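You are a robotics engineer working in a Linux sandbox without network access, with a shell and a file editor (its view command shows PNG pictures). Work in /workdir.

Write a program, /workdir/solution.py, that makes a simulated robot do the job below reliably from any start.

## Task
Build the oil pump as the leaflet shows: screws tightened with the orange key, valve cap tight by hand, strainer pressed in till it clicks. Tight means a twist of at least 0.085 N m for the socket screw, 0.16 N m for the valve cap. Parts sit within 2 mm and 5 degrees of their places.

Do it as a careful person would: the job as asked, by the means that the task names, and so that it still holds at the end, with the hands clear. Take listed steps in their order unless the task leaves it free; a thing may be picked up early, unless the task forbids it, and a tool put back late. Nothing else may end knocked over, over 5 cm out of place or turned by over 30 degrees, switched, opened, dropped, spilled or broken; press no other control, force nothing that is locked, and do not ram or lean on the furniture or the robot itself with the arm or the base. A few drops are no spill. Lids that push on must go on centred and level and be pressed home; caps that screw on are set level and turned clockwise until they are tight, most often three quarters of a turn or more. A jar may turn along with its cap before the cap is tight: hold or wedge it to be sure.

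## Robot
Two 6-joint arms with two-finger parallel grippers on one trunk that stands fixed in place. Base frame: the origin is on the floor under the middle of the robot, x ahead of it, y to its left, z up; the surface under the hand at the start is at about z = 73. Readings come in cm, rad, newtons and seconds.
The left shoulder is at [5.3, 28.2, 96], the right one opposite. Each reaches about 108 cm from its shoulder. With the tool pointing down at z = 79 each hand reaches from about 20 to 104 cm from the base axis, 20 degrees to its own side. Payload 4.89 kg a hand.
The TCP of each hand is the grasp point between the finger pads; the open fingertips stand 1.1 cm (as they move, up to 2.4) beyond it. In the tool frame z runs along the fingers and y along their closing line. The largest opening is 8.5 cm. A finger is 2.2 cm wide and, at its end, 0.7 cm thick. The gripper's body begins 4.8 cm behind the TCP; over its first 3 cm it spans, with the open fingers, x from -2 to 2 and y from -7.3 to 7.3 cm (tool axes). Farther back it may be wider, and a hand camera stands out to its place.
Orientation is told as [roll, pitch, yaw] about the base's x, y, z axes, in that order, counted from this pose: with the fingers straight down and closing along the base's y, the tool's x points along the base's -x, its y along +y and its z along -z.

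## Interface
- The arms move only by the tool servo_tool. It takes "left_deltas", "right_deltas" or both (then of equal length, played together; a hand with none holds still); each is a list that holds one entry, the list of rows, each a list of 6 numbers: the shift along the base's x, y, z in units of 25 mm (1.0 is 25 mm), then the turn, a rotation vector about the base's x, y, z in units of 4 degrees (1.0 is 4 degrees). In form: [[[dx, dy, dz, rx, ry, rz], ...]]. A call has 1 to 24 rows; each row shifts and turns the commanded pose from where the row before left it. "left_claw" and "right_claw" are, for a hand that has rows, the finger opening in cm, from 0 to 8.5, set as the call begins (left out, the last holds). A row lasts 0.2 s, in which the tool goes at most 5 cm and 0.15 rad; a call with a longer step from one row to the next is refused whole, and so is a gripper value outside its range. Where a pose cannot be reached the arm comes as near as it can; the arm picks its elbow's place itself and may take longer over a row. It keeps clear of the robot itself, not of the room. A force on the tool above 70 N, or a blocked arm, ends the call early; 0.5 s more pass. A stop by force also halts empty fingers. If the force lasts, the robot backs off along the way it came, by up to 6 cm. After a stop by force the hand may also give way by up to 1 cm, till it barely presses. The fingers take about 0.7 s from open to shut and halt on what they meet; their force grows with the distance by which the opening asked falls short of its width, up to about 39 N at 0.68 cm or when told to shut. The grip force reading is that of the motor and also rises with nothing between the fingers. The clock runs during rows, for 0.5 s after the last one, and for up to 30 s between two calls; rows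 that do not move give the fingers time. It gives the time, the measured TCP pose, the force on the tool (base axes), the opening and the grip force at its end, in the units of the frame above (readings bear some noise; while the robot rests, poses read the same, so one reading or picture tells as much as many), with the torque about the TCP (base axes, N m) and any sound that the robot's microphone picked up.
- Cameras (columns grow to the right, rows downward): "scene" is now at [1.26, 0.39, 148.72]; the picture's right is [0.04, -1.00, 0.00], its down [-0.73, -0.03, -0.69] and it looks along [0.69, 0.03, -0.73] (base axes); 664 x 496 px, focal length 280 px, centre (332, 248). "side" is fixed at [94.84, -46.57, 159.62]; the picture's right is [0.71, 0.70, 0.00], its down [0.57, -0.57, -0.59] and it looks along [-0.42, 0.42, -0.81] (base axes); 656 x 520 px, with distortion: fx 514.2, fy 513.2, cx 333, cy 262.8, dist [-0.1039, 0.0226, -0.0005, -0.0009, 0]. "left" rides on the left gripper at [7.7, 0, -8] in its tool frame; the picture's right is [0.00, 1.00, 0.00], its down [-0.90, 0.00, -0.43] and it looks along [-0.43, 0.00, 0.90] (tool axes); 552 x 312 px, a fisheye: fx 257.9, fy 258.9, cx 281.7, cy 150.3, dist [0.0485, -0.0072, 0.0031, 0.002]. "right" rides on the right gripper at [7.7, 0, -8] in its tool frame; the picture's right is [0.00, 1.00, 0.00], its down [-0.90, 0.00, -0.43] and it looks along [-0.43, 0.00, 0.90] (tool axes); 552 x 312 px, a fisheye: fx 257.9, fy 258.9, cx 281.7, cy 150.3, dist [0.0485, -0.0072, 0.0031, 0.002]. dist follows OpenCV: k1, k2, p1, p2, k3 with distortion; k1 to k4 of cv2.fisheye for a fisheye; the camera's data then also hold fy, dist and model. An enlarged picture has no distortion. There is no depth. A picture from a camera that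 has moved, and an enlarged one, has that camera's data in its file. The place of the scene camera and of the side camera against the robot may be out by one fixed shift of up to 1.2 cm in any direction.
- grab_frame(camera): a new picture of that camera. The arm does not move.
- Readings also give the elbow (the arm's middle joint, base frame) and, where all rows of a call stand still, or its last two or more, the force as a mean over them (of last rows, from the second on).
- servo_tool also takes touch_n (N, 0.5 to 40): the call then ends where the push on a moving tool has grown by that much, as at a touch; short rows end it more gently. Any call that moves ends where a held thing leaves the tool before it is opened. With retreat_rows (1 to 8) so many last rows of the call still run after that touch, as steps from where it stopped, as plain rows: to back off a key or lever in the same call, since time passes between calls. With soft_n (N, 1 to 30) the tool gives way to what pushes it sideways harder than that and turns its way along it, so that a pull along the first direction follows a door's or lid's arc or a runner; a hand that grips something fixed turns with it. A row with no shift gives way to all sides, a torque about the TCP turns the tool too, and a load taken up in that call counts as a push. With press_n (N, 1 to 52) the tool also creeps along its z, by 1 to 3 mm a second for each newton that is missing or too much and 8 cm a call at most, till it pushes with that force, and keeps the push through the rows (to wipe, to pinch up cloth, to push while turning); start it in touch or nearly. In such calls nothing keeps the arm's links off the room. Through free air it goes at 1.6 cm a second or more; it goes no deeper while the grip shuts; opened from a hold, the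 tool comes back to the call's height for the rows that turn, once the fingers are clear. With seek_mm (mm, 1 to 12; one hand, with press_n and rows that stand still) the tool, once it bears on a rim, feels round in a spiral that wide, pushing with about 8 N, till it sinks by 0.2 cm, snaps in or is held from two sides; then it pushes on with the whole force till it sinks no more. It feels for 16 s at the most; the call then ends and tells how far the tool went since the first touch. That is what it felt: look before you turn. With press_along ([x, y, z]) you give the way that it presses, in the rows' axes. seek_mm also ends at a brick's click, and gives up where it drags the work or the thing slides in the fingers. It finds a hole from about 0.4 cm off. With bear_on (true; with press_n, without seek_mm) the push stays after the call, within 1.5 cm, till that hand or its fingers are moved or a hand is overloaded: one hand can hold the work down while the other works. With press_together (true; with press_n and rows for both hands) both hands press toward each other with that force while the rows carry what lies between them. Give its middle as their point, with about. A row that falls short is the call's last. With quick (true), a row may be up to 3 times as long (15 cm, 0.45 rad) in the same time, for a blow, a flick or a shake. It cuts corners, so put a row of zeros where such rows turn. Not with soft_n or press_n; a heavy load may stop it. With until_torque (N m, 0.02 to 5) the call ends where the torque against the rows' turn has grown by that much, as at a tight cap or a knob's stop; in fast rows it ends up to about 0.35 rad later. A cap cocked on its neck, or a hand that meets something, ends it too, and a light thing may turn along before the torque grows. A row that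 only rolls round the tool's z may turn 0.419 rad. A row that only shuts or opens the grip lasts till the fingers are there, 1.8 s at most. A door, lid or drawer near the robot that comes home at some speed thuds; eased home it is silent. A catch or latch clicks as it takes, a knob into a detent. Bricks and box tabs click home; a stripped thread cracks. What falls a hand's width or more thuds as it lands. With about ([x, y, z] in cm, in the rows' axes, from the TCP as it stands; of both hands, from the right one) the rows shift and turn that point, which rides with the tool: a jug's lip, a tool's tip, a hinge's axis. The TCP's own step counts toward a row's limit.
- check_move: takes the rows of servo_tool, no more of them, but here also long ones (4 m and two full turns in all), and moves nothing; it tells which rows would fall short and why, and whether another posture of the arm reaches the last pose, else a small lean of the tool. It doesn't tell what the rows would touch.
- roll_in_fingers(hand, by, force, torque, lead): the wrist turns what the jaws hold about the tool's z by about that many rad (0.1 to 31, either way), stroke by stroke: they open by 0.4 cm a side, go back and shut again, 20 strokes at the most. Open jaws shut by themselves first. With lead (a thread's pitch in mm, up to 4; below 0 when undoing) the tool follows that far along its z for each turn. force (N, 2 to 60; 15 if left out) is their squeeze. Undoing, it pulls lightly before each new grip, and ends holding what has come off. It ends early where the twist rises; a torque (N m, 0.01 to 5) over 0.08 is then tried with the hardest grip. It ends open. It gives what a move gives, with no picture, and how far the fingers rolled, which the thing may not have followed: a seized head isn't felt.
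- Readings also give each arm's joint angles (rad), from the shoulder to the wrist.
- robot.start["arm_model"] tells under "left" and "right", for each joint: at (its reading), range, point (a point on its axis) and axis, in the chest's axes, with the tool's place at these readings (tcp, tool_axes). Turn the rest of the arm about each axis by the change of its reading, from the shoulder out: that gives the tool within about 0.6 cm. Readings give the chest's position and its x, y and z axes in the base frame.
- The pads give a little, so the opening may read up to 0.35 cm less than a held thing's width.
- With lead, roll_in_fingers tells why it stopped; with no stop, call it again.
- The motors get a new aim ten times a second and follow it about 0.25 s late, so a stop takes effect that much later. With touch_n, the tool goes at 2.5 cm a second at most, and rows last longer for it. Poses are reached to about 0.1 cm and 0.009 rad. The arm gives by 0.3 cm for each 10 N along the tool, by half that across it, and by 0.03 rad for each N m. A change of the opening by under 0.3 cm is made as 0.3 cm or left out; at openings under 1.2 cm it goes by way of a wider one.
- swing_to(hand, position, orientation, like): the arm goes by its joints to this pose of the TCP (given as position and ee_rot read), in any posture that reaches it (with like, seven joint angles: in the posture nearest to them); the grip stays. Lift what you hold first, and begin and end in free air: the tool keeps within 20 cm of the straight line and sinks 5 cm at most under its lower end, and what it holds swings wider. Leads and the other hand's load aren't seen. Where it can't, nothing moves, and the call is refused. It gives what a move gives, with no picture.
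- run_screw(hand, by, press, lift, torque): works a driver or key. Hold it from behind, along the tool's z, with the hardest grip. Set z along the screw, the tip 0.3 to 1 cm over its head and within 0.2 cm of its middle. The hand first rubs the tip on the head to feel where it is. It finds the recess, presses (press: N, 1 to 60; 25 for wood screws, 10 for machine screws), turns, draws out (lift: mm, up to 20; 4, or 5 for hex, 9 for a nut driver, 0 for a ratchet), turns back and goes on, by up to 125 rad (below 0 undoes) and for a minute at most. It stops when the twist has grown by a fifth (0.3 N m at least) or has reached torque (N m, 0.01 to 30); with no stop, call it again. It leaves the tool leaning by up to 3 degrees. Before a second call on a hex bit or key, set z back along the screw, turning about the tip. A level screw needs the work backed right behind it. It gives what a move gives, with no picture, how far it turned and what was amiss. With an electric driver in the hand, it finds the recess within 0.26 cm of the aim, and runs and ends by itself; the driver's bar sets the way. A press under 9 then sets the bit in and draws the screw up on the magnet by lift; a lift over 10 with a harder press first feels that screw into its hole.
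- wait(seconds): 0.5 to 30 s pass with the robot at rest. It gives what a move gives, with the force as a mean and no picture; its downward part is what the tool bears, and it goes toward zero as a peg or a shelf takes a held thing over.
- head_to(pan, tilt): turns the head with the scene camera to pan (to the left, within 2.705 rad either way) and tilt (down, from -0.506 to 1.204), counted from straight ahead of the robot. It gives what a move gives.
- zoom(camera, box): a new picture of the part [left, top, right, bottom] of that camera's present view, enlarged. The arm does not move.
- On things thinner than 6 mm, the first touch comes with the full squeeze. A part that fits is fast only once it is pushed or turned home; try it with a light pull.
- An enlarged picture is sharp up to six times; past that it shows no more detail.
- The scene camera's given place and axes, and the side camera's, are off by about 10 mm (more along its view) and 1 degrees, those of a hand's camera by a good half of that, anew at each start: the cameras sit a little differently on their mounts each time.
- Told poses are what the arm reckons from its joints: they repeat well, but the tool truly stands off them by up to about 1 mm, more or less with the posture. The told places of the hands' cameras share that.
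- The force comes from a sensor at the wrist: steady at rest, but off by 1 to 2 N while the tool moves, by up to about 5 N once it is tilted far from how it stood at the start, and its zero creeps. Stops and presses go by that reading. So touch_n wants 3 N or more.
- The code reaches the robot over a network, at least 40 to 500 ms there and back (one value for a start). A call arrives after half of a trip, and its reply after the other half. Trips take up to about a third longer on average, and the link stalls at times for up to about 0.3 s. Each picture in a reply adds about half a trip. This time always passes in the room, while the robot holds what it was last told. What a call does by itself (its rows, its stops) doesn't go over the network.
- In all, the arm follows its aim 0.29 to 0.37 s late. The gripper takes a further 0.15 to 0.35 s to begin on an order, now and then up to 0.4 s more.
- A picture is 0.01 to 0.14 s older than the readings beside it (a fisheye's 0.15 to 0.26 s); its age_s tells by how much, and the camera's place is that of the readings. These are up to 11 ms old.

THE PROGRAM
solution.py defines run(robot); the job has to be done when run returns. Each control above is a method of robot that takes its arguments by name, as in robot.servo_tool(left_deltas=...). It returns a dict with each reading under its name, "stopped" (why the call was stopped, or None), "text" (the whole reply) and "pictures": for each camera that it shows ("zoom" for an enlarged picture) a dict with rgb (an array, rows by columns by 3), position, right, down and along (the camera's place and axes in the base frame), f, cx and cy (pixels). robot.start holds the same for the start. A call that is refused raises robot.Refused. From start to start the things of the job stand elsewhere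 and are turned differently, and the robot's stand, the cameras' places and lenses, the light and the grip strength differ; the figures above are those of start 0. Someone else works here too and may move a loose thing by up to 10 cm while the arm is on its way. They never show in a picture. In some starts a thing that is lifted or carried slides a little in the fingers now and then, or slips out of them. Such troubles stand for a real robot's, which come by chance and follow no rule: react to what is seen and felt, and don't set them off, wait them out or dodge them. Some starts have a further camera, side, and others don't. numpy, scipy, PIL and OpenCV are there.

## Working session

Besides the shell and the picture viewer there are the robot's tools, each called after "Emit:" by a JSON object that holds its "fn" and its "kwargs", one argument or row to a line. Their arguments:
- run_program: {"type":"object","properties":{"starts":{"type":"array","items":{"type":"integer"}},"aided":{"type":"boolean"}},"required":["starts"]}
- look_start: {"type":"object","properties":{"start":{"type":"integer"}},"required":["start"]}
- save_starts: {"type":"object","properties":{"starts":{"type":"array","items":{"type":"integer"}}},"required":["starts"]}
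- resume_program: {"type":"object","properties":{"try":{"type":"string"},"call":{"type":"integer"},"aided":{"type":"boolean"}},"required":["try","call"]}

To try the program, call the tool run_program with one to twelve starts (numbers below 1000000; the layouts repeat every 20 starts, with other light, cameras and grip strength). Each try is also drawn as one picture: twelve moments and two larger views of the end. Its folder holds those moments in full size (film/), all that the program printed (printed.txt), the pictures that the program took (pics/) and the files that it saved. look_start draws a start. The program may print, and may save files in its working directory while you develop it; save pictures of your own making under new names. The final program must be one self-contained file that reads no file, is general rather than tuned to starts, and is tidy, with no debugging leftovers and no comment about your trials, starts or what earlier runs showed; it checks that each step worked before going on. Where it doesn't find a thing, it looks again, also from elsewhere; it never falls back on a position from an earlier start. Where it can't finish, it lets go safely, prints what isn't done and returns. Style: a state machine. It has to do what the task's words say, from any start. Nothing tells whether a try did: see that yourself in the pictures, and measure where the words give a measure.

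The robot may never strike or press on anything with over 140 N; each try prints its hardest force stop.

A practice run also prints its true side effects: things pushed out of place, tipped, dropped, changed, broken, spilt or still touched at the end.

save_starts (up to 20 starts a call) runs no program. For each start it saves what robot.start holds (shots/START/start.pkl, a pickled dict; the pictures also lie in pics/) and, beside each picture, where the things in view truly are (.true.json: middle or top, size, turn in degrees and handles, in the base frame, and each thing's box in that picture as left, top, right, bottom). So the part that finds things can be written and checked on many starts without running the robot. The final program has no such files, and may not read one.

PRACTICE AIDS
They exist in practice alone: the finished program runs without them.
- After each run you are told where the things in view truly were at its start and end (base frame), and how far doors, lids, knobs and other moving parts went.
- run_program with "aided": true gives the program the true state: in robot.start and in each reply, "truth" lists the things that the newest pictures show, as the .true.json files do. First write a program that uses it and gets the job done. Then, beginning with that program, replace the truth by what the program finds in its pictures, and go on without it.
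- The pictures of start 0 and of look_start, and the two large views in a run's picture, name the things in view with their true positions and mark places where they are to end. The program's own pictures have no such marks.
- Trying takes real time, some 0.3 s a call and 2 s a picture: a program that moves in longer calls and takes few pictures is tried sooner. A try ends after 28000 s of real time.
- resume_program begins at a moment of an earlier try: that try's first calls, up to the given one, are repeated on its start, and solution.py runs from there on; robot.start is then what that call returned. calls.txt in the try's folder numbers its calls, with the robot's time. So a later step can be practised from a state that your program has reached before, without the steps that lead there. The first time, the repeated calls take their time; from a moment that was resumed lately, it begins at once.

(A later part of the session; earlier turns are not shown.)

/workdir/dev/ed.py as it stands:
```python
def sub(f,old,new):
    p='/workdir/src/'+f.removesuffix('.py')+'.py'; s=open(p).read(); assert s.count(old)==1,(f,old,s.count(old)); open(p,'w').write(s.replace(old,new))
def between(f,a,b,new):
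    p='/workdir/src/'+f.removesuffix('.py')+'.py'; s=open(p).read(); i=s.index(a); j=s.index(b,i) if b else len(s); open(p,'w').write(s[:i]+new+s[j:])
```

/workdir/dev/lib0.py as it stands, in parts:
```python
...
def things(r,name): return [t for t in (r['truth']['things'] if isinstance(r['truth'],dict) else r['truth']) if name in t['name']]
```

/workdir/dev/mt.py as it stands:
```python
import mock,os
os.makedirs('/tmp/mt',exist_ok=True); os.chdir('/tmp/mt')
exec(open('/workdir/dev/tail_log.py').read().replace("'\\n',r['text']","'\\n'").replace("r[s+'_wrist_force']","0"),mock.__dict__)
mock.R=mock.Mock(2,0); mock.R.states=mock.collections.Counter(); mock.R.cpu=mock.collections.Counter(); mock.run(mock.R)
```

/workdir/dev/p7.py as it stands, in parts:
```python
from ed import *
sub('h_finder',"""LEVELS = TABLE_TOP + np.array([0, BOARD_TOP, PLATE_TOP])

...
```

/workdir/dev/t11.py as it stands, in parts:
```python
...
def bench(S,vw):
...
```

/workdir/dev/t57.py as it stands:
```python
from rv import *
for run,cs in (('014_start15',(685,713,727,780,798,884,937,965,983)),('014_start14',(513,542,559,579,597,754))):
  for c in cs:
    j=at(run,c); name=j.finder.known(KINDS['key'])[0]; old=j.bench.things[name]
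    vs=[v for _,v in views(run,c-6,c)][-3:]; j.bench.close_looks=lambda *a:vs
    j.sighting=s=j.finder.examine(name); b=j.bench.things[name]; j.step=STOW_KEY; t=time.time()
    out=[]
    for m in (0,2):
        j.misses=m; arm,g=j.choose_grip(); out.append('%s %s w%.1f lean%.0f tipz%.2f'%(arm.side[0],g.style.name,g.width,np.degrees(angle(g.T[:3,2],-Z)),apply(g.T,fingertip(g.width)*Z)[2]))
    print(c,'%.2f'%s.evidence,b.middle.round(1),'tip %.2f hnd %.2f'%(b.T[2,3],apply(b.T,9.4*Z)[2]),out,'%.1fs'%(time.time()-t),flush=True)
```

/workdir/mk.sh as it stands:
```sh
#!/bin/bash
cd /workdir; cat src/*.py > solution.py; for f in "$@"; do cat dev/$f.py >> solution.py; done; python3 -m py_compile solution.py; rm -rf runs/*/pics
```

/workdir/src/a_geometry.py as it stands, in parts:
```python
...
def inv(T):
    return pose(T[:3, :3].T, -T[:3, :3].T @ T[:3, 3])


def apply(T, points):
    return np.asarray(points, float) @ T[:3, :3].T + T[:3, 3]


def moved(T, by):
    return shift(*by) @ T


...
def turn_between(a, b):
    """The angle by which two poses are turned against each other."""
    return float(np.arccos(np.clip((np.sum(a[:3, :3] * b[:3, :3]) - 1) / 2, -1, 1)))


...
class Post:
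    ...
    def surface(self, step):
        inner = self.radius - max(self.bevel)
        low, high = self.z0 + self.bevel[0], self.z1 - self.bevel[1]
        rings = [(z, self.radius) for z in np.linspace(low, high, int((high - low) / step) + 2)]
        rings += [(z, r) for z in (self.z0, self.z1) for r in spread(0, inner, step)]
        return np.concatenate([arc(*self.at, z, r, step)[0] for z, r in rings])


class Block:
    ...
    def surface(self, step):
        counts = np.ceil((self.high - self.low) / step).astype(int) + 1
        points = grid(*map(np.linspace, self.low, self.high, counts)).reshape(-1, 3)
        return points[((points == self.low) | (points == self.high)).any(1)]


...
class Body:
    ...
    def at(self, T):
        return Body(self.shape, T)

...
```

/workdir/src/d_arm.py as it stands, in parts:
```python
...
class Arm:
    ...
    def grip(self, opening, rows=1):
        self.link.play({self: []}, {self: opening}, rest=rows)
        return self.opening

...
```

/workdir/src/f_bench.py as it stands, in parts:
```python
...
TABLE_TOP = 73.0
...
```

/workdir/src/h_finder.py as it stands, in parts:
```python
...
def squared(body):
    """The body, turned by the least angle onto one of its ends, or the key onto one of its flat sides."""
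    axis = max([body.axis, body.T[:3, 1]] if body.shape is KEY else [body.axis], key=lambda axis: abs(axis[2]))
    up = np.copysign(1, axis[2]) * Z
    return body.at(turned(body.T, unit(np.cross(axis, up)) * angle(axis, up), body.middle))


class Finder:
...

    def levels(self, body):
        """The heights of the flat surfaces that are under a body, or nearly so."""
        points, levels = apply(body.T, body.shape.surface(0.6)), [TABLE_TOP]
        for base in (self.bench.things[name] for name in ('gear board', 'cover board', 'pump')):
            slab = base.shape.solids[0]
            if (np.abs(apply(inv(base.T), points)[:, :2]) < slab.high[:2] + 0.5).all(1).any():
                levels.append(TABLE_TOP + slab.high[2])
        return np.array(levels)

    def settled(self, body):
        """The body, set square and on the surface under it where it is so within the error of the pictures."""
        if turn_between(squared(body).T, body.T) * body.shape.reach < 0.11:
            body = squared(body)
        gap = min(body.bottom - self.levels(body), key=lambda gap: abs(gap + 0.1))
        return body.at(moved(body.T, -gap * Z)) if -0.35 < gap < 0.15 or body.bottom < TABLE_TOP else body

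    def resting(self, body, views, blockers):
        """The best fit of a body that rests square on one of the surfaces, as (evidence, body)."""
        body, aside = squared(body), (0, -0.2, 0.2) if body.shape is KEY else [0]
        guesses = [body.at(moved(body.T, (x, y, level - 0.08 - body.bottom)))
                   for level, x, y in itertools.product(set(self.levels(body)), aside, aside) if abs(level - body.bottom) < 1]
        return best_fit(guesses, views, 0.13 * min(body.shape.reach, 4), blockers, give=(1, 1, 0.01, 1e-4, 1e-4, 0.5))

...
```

View /workdir/v/a.png

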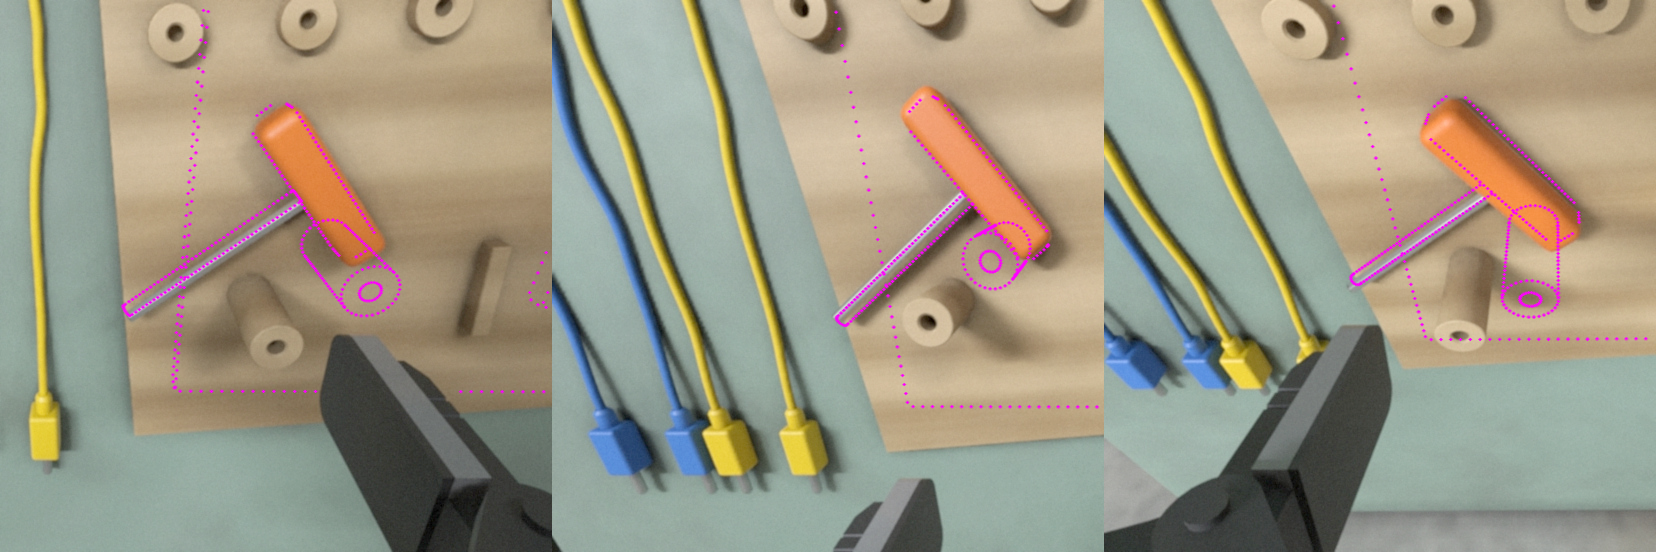

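```bash
cd /workdir/dev; export OMP_NUM_THREADS=1 OPENBLAS_NUM_THREADS=1; cat > p8.py <<'E'
from ed import *
between('h_finder','    def levels(self, body):','    def resting(','''    def levels(self, body):
        """The heights of the flat surfaces that a body may rest on where it is."""
        points, levels = apply(body.T, body.shape.surface(0.2)), [TABLE_TOP]
        points = points[points[:, 2] < body.bottom + 0.3]
        for base in (self.bench.things[name] for name in ('gear board', 'cover board', 'pump')):
            slab = base.shape.solids[0]
            inside = (slab.high[:2] - np.abs(apply(inv(base.T), points)[:, :2])).min(1).max()
            if inside > -0.5:
                levels = levels * bool(inside < 0.8) + [TABLE_TOP + slab.high[2]]
        return np.unique(levels)

    def settled(self, body):
        """The body, set square and on the surface under it where it is so within the error of the pictures."""
        if turn_between(squared(body).T, body.T) * body.shape.reach < 0.11:
            body = squared(body)
        gaps = body.bottom - self.levels(body)
        gap = min(gaps, key=lambda gap: abs(gap + 0.1))
        return body.at(moved(body.T, -gap * Z)) if -0.35 < gap < 0.15 or gaps.max() < 0 else body

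''')
sub('h_finder',"itertools.product(set(self.levels(body)), aside, aside) if abs(level - body.bottom) < 1]","itertools.product(self.levels(body), aside, aside) if abs(level - body.bottom) < 1.3]")
E
python3 p8.py; cd ..; ./mk.sh; cd dev; python3 t57.py; cat ../src/e_search.py
```

```text
685 1.02 [ 73.  -34.6  74.7] tip 74.70 hnd 74.70 ['r ROUGH w1.6 lean0 tipz73.90', 'r ROUGH w1.6 lean0 tipz73.90'] 2.6s
713 0.96 [ 75.  -38.2  74.7] tip 74.70 hnd 74.70 ['r ROUGH w1.6 lean0 tipz73.90', 'r ROUGH w1.6 lean0 tipz73.90'] 2.3s
727 0.96 [ 75.  -38.2  74.7] tip 74.70 hnd 74.70 ['r ROUGH w1.6 lean0 tipz73.90', 'r ROUGH w1.6 lean0 tipz73.90'] 2.1s
780 0.97 [44.7  5.3 73.8] tip 73.80 hnd 73.80 ['l FLANK w0.5 lean0 tipz73.20', 'l ROUGH w1.6 lean0 tipz73.35'] 1.0s
798 1.02 [46.1  4.5 73.8] tip 73.80 hnd 73.80 ['l FLANK w0.5 lean0 tipz73.36', 'l ROUGH w1.6 lean0 tipz73.35'] 1.1s
884 0.95 [ 78.2 -41.1  73.8] tip 73.80 hnd 73.80 ['r ROUGH w1.6 lean0 tipz73.35', 'r ROUGH w1.6 lean0 tipz73.35'] 2.2s
937 0.94 [ 46.  -25.6  73.8] tip 73.80 hnd 73.80 ['l FLANK w0.5 lean13 tipz73.37', 'r ROUGH w1.6 lean0 tipz73.35'] 1.1s
965 0.94 [ 44.  -24.2  73.8] tip 73.80 hnd 73.80 ['l FLANK w0.5 lean13 tipz73.37', 'r ROUGH w1.6 lean0 tipz73.35'] 1.1s
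983 0.93 [ 45.9 -25.5  73.8] tip 73.80 hnd 73.80 ['l FLANK w0.5 lean13 tipz73.37', 'r ROUGH w1.6 lean0 tipz73.35'] 1.1s
513 1.23 [ 75.  -29.1  79. ] tip 73.90 hnd 83.30 ['r TOP w1.6 lean0 tipz81.30', 'r TOP w1.6 lean0 tipz81.30'] 0.0s
542 1.01 [ 64.5 -30.3  74.7] tip 74.70 hnd 74.70 ['l FLANK w0.5 lean22 tipz74.54', 'r ROUGH w1.6 lean0 tipz73.90'] 1.1s
559 0.99 [ 64.5 -30.2  74.7] tip 74.70 hnd 74.70 ['l FLANK w0.5 lean22 tipz74.54', 'r ROUGH w1.6 lean0 tipz73.90'] 1.1s
579 0.99 [ 45.3 -19.9  73.8] tip 73.80 hnd 73.80 ['l FLANK w0.5 lean13 tipz73.37', 'r ROUGH w1.6 lean0 tipz73.35'] 1.2s
597 0.99 [ 45.2 -19.7  73.8] tip 73.80 hnd 73.80 ['l FLANK w0.5 lean22 tipz73.64', 'r ROUGH w1.6 lean0 tipz73.35'] 1.1s
754 0.96 [42.5  0.  73.8] tip 73.80 hnd 73.80 ['l FLANK w0.5 lean0 tipz73.36', 'l ROUGH w1.6 lean0 tipz73.35'] 1.0s


# -------------------------------------------------------------------- search

class Patch:
    """The part of a view around a point, resampled so that a shape has a standard size in it."""

    def __init__(self, view, shape, centre, span):
        self.shape, self.eye, self.scale = shape, view.eye, 26 / shape.reach
        self.axes, self.far = frame(centre - view.eye), np.linalg.norm(centre - view.eye)
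        self.span = int(span * self.scale) + 1
        self.half = self.span + 42
        line = np.arange(-self.half, self.half + 1) / self.scale
        pixels = view.project(centre + grid(line, line) @ self.axes[:, :2].T)
        blur = max(0.3, 0.6 * np.linalg.norm(pixels[self.half, self.half] - pixels[self.half, self.half + 1]))
        clear = view.within(pixels) & (view.sample(view.silhouette(filter(None, [view.hand])), pixels) == 0)
        self.shown = clear[self.half - 20:self.half + 21, self.half - 20:self.half + 21].mean()

        tones = cv2.GaussianBlur(view.sample(cv2.GaussianBlur(view.tones, (0, 0), blur), pixels), (0, 0), 0.8)
        down, right = np.gradient(tones, axis=(0, 1))
        power = (down ** 2 + right ** 2).sum(2) + 0.009 ** 2
        maps = {'straight': (down ** 2 - right ** 2).sum(2) / power, 'slanted': 2 * (down * right).sum(2) / power}
        maps.update({s.stuff: view.sample(view.likeness(s.stuff), pixels) for s in shape.solids})
        size = 2 * self.span + 1
        self.windows = {name: sliding_window_view(cv2.GaussianBlur(np.float32(image * clear), (0, 0), 0.7), (size, size))
                        for name, image in maps.items()}

    def place(self, points):
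        c = (points - self.eye) @ self.axes
        return c[..., :2] / c[..., 2:] * self.far * self.scale

    def gather(self, name, points):
        index = np.clip(self.place(points).round().astype(int) + 42, 0, 84)
        return self.windows[name][index[:, 0], index[:, 1]]

    def scores(self, axes, middle):
        """How well the shape, turned so, matches at each shift in the picture."""
        if self.shape.round:
            axes = frame(axes[:, 2], self.eye - middle)
        T = pose(axes, middle - axes @ self.shape.middle)
        (points, tangents), patches = self.shape.look((self.eye - middle) @ axes)
        points, tangents = apply(T, points[::2]), tangents[::2] @ axes.T
        along = self.place(points + 0.01 * tangents) - self.place(points)
        weights = np.linalg.norm(along, axis=1)
        a, b = (along / (weights[:, None] + 1e-9)).T
        edges = (np.tensordot(weights * (b * b - a * a), self.gather('straight', points), 1)
                 - np.tensordot(weights * 2 * a * b, self.gather('slanted', points), 1)) / weights.sum()
        colour = 0.0
        for side, weight in ((0, 1.0), (1, -0.8)):
            samples = [self.gather(name, apply(T, patch[side][::2])) for name, patch in patches.items()]
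            colour = colour + weight * np.concatenate(samples).mean(0)
        return edges + 0.6 * colour


def attitudes(shape, odd=False):
    """The ways in which a part usually lies, or the odd ones in which it may have come to rest."""
    if shape.round:
        tilts = np.radians([0, 14, 28, 45, 63, 78, 90, 104, 122, 145, 180])
        return [frame(bearing(a, tilt)) for tilt in tilts for a in spread(0, 2 * np.pi, 0.25 / max(np.sin(tilt), 0.01))]
    leans = [(tilt, 0) for tilt in (0, 30, 60, 90, 120, 180)]
    if odd:
        leans = itertools.product((22, 46, 68, 95, 158), range(30, 180 if shape is KEY else 360, 30))
    return [rot(a * Z) @ rot(np.radians(tilt) * X) @ rot(np.radians(roll) * Z)
            for tilt, roll in leans for a in spread(0, 2 * np.pi, 0.2)]


def scan(shape, views, centre, span, ground, odd=False, keep=4):
    """Tries a shape in all attitudes near a point, on the ground or on something low; returns the best bodies."""
    patches = [Patch(view, shape, centre, 1.3 * span + 0.4) for view in views if view.within(view.project(centre))]
    patches = [patch for patch in patches if patch.shown > 0.6]
    if not patches:
        return []
    stride = max(0.06 * shape.reach, span / 9)
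    line = np.arange(-int(span / stride), int(span / stride) + 1) * stride
    rises = np.arange(0, 1.8, stride)
    hull, lookups, found = shape.surface(0.5) - shape.middle, {}, []
    for axes in attitudes(shape, odd):
        lift = round((ground - (hull @ axes[2]).min() - centre[2]) / stride)
        if lift not in lookups:
            places = centre + grid(line, line, rises + lift * stride).reshape(-1, 3)
            lookups[lift] = places, [p.place(places).round().astype(int) + p.span + 1 for p in patches]
        places, indices = lookups[lift]
        total = sum(np.pad(patch.scores(axes, centre), 1)[tuple(np.clip(index, 0, 2 * patch.span + 2).T)]
                    for patch, index in zip(patches, indices)) / len(patches)
        found.append((float(total.max()), Body(shape, pose(axes, places[total.argmax()] - axes @ shape.middle))))
    best = []
    for _, body in sorted(found, key=lambda pair: -pair[0]):
        if len(best) < keep and all((angle(body.axis, other.axis) if shape.round else turn_between(body.T, other.T)) > 0.5
                                    for other in best):
            best.append(body)
    return best


def colour_match(body, views, blockers=()):
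    """How far the pictures show the body's colours within its outline and other ones around it."""
    sums, counts = np.zeros(2), np.zeros(2)
    for view in views:
        axes = frame(body.axis, view.eye - body.middle) if body.shape.round else body.T[:3, :3]
        T = pose(axes, body.T[:3, 3])
        for stuff, sides in body.shape.look((view.eye - body.middle) @ axes)[1].items():
            for side, points in enumerate(sides):
                points = apply(T, points)
                points = points[view.shows(points, blockers)]
                if len(points):
                    sums[side] += view.sample(view.likeness(stuff), view.project(points)[None]).sum()
                    counts[side] += len(points)
    return float(sums / np.maximum(counts, 1) @ (1, -0.8))


def best_fit(guesses, views, slack, blockers=(), **freedom):
    """Fits each guess; returns the evidence of edges and colours for the best one, and that body."""
    found = [(0.0, None)]
    for guess in guesses:
        body, edges = fit(guess, views, slack, blockers, **freedom)
        on_its_head = body.axis[2] < -0.8
        found.append((edges + 0.5 * colour_match(body, views, blockers) - 0.06 * on_its_head, body))
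    return max(found, key=lambda pair: pair[0])


def bore_down(cap, views):
    """The cap, turned end for end if the pictures show its bore at the other end."""
    def bore(body):
        points, tangents = CAP.marks[0]
        votes = 0.0
        for view in views:
            if angle(view.eye - body.middle, -body.axis) < 1.3:
                offsets, weights, _ = view.edge_offsets(apply(body.T, points), tangents @ body.T[:3, :3].T, 0.15)
                votes += np.mean(weights * np.exp(-(offsets / 0.12) ** 2)) - 0.35
        return votes

    return max((cap, cap.at(cap.T @ turned(pose(), np.pi * X, CAP.middle))), key=bore)


def recognise(shape, views, centre, span, ground, blockers=(), hunches=()):
    """The best fitting pose of a shape near a point, as (evidence, body)."""
    slack = 0.13 * shape.reach
    evidence, body = best_fit([*hunches, *scan(shape, views, centre, span, ground)], views, slack, blockers)
    if body and not shape.round and evidence < 0.9:
        evidence, body = best_fit([body, *scan(shape, views, centre, span, ground, odd=True, keep=6)], views, slack, blockers)
    if body and shape is CAP:
        evidence, body = best_fit([bore_down(body, views)], views, slack, blockers)
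    return evidence, body


def blobs(views, stuff, radius, table, known, count):
    """The places on the table where the pictures most agree on a spot of this stuff and size."""
    eye, ground = np.mean([view.eye for view in views], 0), table.high[2]
    low, high = np.maximum(eye - 42, table.low), np.minimum(eye + 42, table.high)
    level = grid(np.arange(low[0], high[0], 0.3), np.arange(low[1], high[1], 0.3), [ground])[:, :, 0]
    spots = []
    for view in views:
        clear = 1 - view.silhouette([*known, *filter(None, [view.hand])])
        size = 0.75 * radius * np.mean(view.f) / (view.eye[2] - ground)
        down, right = np.gradient(cv2.GaussianBlur(view.likeness(stuff) * clear, (0, 0), size))
        (a, b), (_, c) = np.gradient(down), np.gradient(right)
        spots.append((size ** 2 * np.sqrt(np.maximum(a * c - b * b, 0)) * (a < 0), clear))
    heats = []
    rises = np.arange(0.4, 1.5 + 2 * radius, 0.7)
    for rise in rises:
        total, seen = 0.0, 0.0
        for view, (spot, clear) in zip(views, spots):
            pixels = view.project(level + rise * Z)
            shown = view.within(pixels, 6) * view.sample(clear, pixels)
            total, seen = total + shown * np.sqrt(np.maximum(view.sample(spot, pixels), 0)), seen + shown
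        heats.append(total / np.maximum(seen + 0.2, 1.6))
    heat = np.max(heats, 0)
    peaks = np.argwhere((heat == ndimage.maximum_filter(heat, int(2 * (radius + 0.6) / 0.3))) & (heat > 0.1))
    peaks = sorted(map(tuple, peaks), key=lambda peak: -heat[peak])[:count]
    return [level[peak] + rises[np.argmax([h[peak] for h in heats])] * Z for peak in peaks]


def mat_colour(view, ground):
    """The mat's colour in this camera, taken where it does not gleam."""
    pixels = view.project(grid(np.arange(36.0, 85), np.arange(-45.0, 50), [ground])[:, :, 0])
    logs = np.log(view.sample(cv2.GaussianBlur(view.rgb, (0, 0), 1), pixels)[view.within(pixels)] + 3.0)
    red, green, blue = logs.T
    logs = logs[(green > red) & (green > blue) & (2 * green - red - blue < 0.5)]
    return np.exp(np.median(logs[logs[:, 1] < np.median(logs[:, 1])], 0))


class Plan:
    """The pictures laid on a level plane."""
    STEP = 0.4

    def __init__(self, views, height):
        self.places = grid(np.arange(15, 115, self.STEP), np.arange(-85, 90, self.STEP), [height])[:, :, 0]
        self.layers = []
        for view in views:
            pixels = view.project(self.places)
            shown = view.within(pixels, 8) & (view.sample(view.silhouette([view.hand]), pixels) == 0)
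            self.layers.append((view, pixels, shown / np.linalg.norm(self.places - view.eye, axis=-1) ** 4))

    def share(self, stuff):
        total = sum(weight * view.sample(view.likeness(stuff), pixels) for view, pixels, weight in self.layers)
        return np.float32(total / (sum(weight for _, _, weight in self.layers) + 1e-15))

    def slab(self, image, shape, yaws, ground):
        """Lays the shape's first block where the image is brightest under it and darkest around it."""
        block = shape.solids[0]
        line = np.arange(-50, 51) * self.STEP
        found = []
        for yaw in yaws:
            gap = block.distance(grid(line, line, [block.high[2]])[:, :, 0] @ rot(yaw * Z))
            inside, around = gap < 1e-6, (gap > 0.4) & (gap < 2)
            heat = cv2.filter2D(image, -1, np.float32(inside / inside.sum() - 0.6 * around / around.sum()))
            x, y, _ = self.places[np.unravel_index(heat.argmax(), heat.shape)]
            found.append((float(heat.max()), Body(shape, pose(rot(yaw * Z), (x, y, ground)))))
        return max(found, key=lambda pair: pair[0])
```

```bash
cd /workdir/dev; export OMP_NUM_THREADS=1 OPENBLAS_NUM_THREADS=1; grep -n "Bench\.\|Fitter\.\|Finder\.\|Hands\." mock.py | cut -c1-170; (timeout 500 python3 mock.py 0 0 0 1 4 13 17 > /tmp/m1.txt 2>&1 &  timeout 500 python3 mock.py 0.5 3 2:1 3:2 6:3 7:4 9:5 > /tmp/m2.txt 2>&1; wait); tail -n 30 /tmp/m1.txt /tmp/m2.txt | cut -c1-200
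```

```text
148:Bench.spot_pump=lambda s,v:R.fixed['pump'].at(R.fixed['pump'].T)
150:Bench.chart=_chart; Bench.refine_board=lambda *a:None
151:Finder.clutter=lambda s,b,v:np.zeros((0,3))
152:_cal=Bench.calibrate
154:Bench.calibrate=_c
==> /tmp/m1.txt <==
                ~^^^
  File "/workdir/src/k_job.py", line 157, in pick
    self.hands.take(self.arm, grip, views, self.finder.blockers(grip.body.middle, [name]), wary=self.misses < 4)
    ~~~~~~~~~~~~~~~^^^^^^^^^^^^^^^^^^^^^^^^^^^^^^^^^^^^^^^^^^^^^^^^^^^^^^^^^^^^^^^^^^^^^^^^^^^^^^^^^^^^^^^^^^^^^
  File "/workdir/src/i_hands.py", line 41, in take
    self.close_on(arm, grip)
    ~~~~~~~~~~~~~^^^^^^^^^^^
  File "/workdir/src/i_hands.py", line 19, in close_on
    for asked in [grip.width - 1.3] * (grip.width > 2.5) + [0]:
                 ~~~~~~~~~~~~~~~~~~~^~~~~~~~~~~~~~~~~~~~
TypeError: can't multiply sequence by non-int of type 'numpy.bool'
 
     screw 2 PICK: STOP bug 
== 13 0 OK 1652s 616 calls 230 pics cpu 41 {'hand_over': 5, 'lay_down': 0, 'measure': 1, 'find': 13}
== 17 0 FAIL ['plunger', 'spring', 'cap', 'strainer', 'screw', 'screw', 'screw'] 465s 270 calls 105 pics cpu 19 {'hand_over': 3, 'lay_down': 0, 'measure': 0, 'find': 6}
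     screw 1 PICK: BUG /dev/mock.py", line 159, in g
    try: return f(s)
                ~^^^
  File "/workdir/src/k_job.py", line 157, in pick
    self.hands.take(self.arm, grip, views, self.finder.blockers(grip.body.middle, [name]), wary=self.misses < 4)
    ~~~~~~~~~~~~~~~^^^^^^^^^^^^^^^^^^^^^^^^^^^^^^^^^^^^^^^^^^^^^^^^^^^^^^^^^^^^^^^^^^^^^^^^^^^^^^^^^^^^^^^^^^^^^
  File "/workdir/src/i_hands.py", line 41, in take
    self.close_on(arm, grip)
    ~~~~~~~~~~~~~^^^^^^^^^^^
  File "/workdir/src/i_hands.py", line 19, in close_on
    for asked in [grip.width - 1.3] * (grip.width > 2.5) + [0]:
                 ~~~~~~~~~~~~~~~~~~~^~~~~~~~~~~~~~~~~~~~
TypeError: can't multiply sequence by non-int of type 'numpy.bool'
 
     screw 1 PICK: STOP bug 

==> /tmp/m2.txt <==
  File "/workdir/src/k_job.py", line 157, in pick
    self.hands.take(self.arm, grip, views, self.finder.blockers(grip.body.middle, [name]), wary=self.misses < 4)
    ~~~~~~~~~~~~~~~^^^^^^^^^^^^^^^^^^^^^^^^^^^^^^^^^^^^^^^^^^^^^^^^^^^^^^^^^^^^^^^^^^^^^^^^^^^^^^^^^^^^^^^^^^^^^
  File "/workdir/src/i_hands.py", line 41, in take
    self.close_on(arm, grip)
    ~~~~~~~~~~~~~^^^^^^^^^^^
  File "/workdir/src/i_hands.py", line 19, in close_on
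    for asked in [grip.width - 1.3] * (grip.width > 2.5) + [0]:
                 ~~~~~~~~~~~~~~~~~~~^~~~~~~~~~~~~~~~~~~~
TypeError: can't multiply sequence by non-int of type 'numpy.bool'
 
     pin 2 PICK: STOP bug 
== 9 5 FAIL ['plunger', 'spring', 'cap', 'strainer', 'cover', 'pin', 'pin', 'screw', 'screw', 'screw'] 223s 157 calls 77 pics cpu 9 {'hand_over': 0, 'lay_down': 0, 'measure': 0, 'find': 4}
     short gear PICK: (moved) short gear 
     short gear PICK: setback the part is no longer where it was 
     pin 1 PICK: BUG /dev/mock.py", line 159, in g
    try: return f(s)
                ~^^^
  File "/workdir/src/k_job.py", line 157, in pick
    self.hands.take(self.arm, grip, views, self.finder.blockers(grip.body.middle, [name]), wary=self.misses < 4)
    ~~~~~~~~~~~~~~~^^^^^^^^^^^^^^^^^^^^^^^^^^^^^^^^^^^^^^^^^^^^^^^^^^^^^^^^^^^^^^^^^^^^^^^^^^^^^^^^^^^^^^^^^^^^^
  File "/workdir/src/i_hands.py", line 41, in take
    self.close_on(arm, grip)
    ~~~~~~~~~~~~~^^^^^^^^^^^
  File "/workdir/src/i_hands.py", line 19, in close_on
    for asked in [grip.width - 1.3] * (grip.width > 2.5) + [0]:
                 ~~~~~~~~~~~~~~~~~~~^~~~~~~~~~~~~~~~~~~~
TypeError: can't multiply sequence by non-int of type 'numpy.bool'
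 
     pin 1 PICK: STOP bug 
```

```bash
cd /workdir/dev; export OMP_NUM_THREADS=1 OPENBLAS_NUM_THREADS=1; python3 - <<'E'
from ed import *
sub('i_hands',"for asked in [grip.width - 1.3] * (grip.width > 2.5) + [0]:","for asked in (grip.width - 1.3, 0) if grip.width > 2.5 else [0]:")
E
grep -n "\] \* " ../src/*.py | cut -c1-170; (timeout 500 python3 mock.py 0 0 0 1 4 13 17 > /tmp/m1.txt 2>&1 &  timeout 500 python3 mock.py 0.5 3 2:1 3:2 6:3 7:4 9:5 > /tmp/m2.txt 2>&1; wait); tail -n 70 /tmp/m1.txt /tmp/m2.txt | cut -c1-150
```

```text
../src/a_geometry.py:103:    return float(np.arccos(np.clip((np.sum(a[:3, :3] * b[:3, :3]) - 1) / 2, -1, 1)))
../src/a_geometry.py:136:    points = start + spread(0, length, step)[:, None] * way / length
../src/a_geometry.py:269:            t = enter[crossing, None] + (leave - enter)[crossing, None] * np.linspace(0, 1, 26) ** 1.6
../src/a_geometry.py:270:            samples = points[crossing, None] + t[..., None] * way[crossing, None]
../src/c_vision.py:45:            share['paper'] = share['steel'] * (green > -0.1)
../src/c_vision.py:81:            flat = c[..., :2] * (a * np.polyval([*self.fisheye[::-1], 1], a * a) / off)[..., None]
../src/c_vision.py:115:        normal = along[:, ::-1] * (1, -1)
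../src/c_vision.py:119:        line = pixels[:, None] + normal[:, None] * steps[:, None]
../src/c_vision.py:183:    for reach in reaches(slack, 0.07) + [0.07] * 2:
../src/c_vision.py:195:        T = moved(turned(T, step[3] * Z, T[:3, 3]), step[:3])
../src/d_arm.py:21:    solids += [Block((3.5, 9.8), (-2.3, 2.3), (-11.0, -6.6))] * camera
../src/d_arm.py:80:                padded = steps + [[0.0] * 6] * (count - len(steps))
../src/d_arm.py:212:        half = float(np.clip(lens['f'] * radius / np.linalg.norm(point - whole.eye), 46, 150))
../src/e_search.py:30:        return c[..., :2] / c[..., 2:] * self.far * self.scale
../src/e_search.py:169:    return [level[peak] + rises[np.argmax([h[peak] for h in heats])] * Z for peak in peaks]
../src/f_bench.py:106:                way = [out] * bool(back or aside)
../src/f_bench.py:110:                way += [moved(out, rise * Z)] * bool(rise > 0)
../src/f_bench.py:322:        paper = plan.share('paper') * (xs > x + 10)[:, None] * (np.abs(ys - y) < 50) > 0.5
../src/i_hands.py:65:        starts = [arm.pose] * (angle(arm.pose[:3, 2], -Z) < 0.7) + [arm.posed(arm.pose[:3, 3])]
../src/j_fitter.py:147:        self.bench.creep(arm, moved(start @ pose(rot(turn * Z)), 0.1 * bearing(2.0 * count) + (arm.pose - start)[2, 3] * Z), 10)
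../src/j_fitter.py:152:        for remedy in [hop, hop, hop, seek] * 2 + [None] if step.way is Way.MESH else [seek, seek, None]:
../src/j_fitter.py:206:        top = apply(self.place(step, step.rest).T, step.kind.shape.high[2] * Z)
../src/k_job.py:232:            top = apply(home.T, 0.8 * home.shape.high[2] * Z)
==> /tmp/m1.txt <==
== 0 0 OK 1601s 592 calls 223 pics cpu 35 {'hand_over': 4, 'lay_down': 0, 'measure': 1, 'find': 13}
== 1 0 OK 1742s 649 calls 236 pics cpu 46 {'hand_over': 6, 'lay_down': 1, 'measure': 1, 'find': 14}
== 4 0 OK 1711s 639 calls 233 pics cpu 43 {'hand_over': 5, 'lay_down': 1, 'measure': 1, 'find': 14}
== 13 0 OK 1652s 616 calls 230 pics cpu 41 {'hand_over': 5, 'lay_down': 0, 'measure': 1, 'find': 13}
== 17 0 OK 1769s 669 calls 244 pics cpu 47 {'hand_over': 7, 'lay_down': 1, 'measure': 1, 'find': 14}

==> /tmp/m2.txt <==
== 2 1 OK 2071s 919 calls 384 pics cpu 60 {'hand_over': 5, 'lay_down': 2, 'measure': 1, 'find': 23}
     short gear PICK: (moved) short gear 
     short gear PICK: setback the part is no longer where it was 
     pin 1 PICK: (moved) pin 
     pin 1 PICK: setback the part is no longer where it was 
     screw 2 OFFER: (slip) screw 
     screw 2 OFFER: setback the right arm was stopped: the held thing left 
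     screw 2 PICK: (moved) screw x2
     screw 2 PICK: setback the part is no longer where it was x2
     valve cap OFFER: (slip) cap x2
     valve cap OFFER: setback the left arm was stopped: the held thing left 
     valve cap OFFER: setback the right arm was stopped: the held thing left 
     strainer PICK: (moved) strainer 
== 3 2 OK 2187s 964 calls 388 pics cpu 68 {'hand_over': 11, 'lay_down': 3, 'measure': 1, 'find': 24}
     screw 2 HAND_OVER: (slip) screw 
     screw 2 HAND_OVER: setback the right arm was stopped: the held thing left 
     screw 3 PICK: (moved) screw 
     screw 3 PICK: setback the part is no longer where it was 
     screw 3 HAND_OVER: (slip) screw x2
     screw 3 HAND_OVER: setback the right arm was stopped: the held thing left x2
     plunger OFFER: (slip) plunger 
     plunger OFFER: setback the left arm was stopped: the held thing left 
     plunger PICK: (moved) plunger x2
     plunger PICK: setback the part is no longer where it was x2
     valve cap LAY_DOWN: (slip) cap 
     valve cap LAY_DOWN: setback the left arm was stopped: the held thing left 
== 6 3 OK 1964s 804 calls 310 pics cpu 58 {'hand_over': 9, 'lay_down': 0, 'measure': 1, 'find': 17}
     cover PICK: (moved) cover 
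     cover PICK: setback the part is no longer where it was 
     screw 3 OFFER: (slip) screw 
     screw 3 OFFER: setback the left arm was stopped: the held thing left 
     key back in its post OFFER: (slip) key 
     key back in its post OFFER: setback the right arm was stopped: the held thing left 
     key back in its post CHECK: setback the part is not at its place x2
     key back in its post HAND_OVER: (slip) key 
     key back in its post HAND_OVER: setback the left arm was stopped: the held thing left 
== 7 4 OK 1961s 874 calls 371 pics cpu 56 {'hand_over': 3, 'lay_down': 2, 'measure': 1, 'find': 23}
     long gear OFFER: (slip) long gear 
     long gear OFFER: setback the left arm was stopped: the held thing left 
     pin 1 OFFER: (slip) pin 
     pin 1 OFFER: setback the right arm was stopped: the held thing left 
     pin 2 PICK: (moved) screw 
     cover PICK: (moved) cover x2
     cover PICK: setback the part is no longer where it was 
     screw 1 PICK: (moved) screw x3
     screw 1 PICK: setback the part is no longer where it was x3
     screw 2 PICK: (moved) screw 
     screw 2 PICK: setback the part is no longer where it was 
     screw 3 PICK: (moved) screw 
== 9 5 OK 1842s 734 calls 277 pics cpu 51 {'hand_over': 6, 'lay_down': 2, 'measure': 1, 'find': 17}
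     short gear PICK: (moved) short gear 
     short gear PICK: setback the part is no longer where it was 
     screw 3 PICK: (moved) screw 
     screw 3 PICK: setback the part is no longer where it was 
```

```bash
cd /workdir/dev; export OMP_NUM_THREADS=1 OPENBLAS_NUM_THREADS=1; cd ..; ./mk.sh tail_log; cd dev; timeout 400 python3 mt.py 2>&1 | tail -8 | cut -c1-200; cd ..; grep -n "_LIMIT\|_RESUME\|_UNTIL" dev/tail_log.py | head; df -h /workdir | tail -1; du -sh runs
```

```text
The pump is built.
6:_SHOTS=open('shots.pkl','wb'); _T0=_time.time(); _LIMIT=[6000]; _TAG=['']; _LOG=open('log.txt','w'); _N=[0]; _LINK=[None]; _RESUME=[None]; _UNTIL=[None]
29:    if _time.time()-_T0>_LIMIT[0] or _rs.getrusage(0).ru_maxrss>420000: raise _Guard('guard')
66:        elif s.todo and s.todo[0].title==_UNTIL[0]: raise _Guard('until')
101:        if _RESUME[0]:
102:            job,start,tag=_restore(robot,*_RESUME[0][:2]); _pk.dump(start,_SNAPS)
103:            first=_RESUME[0][2] if len(_RESUME[0])>2 else tag.split()[-1]
/dev/vda        252G  2.6G   79G   4% /
1.1G	runs
```

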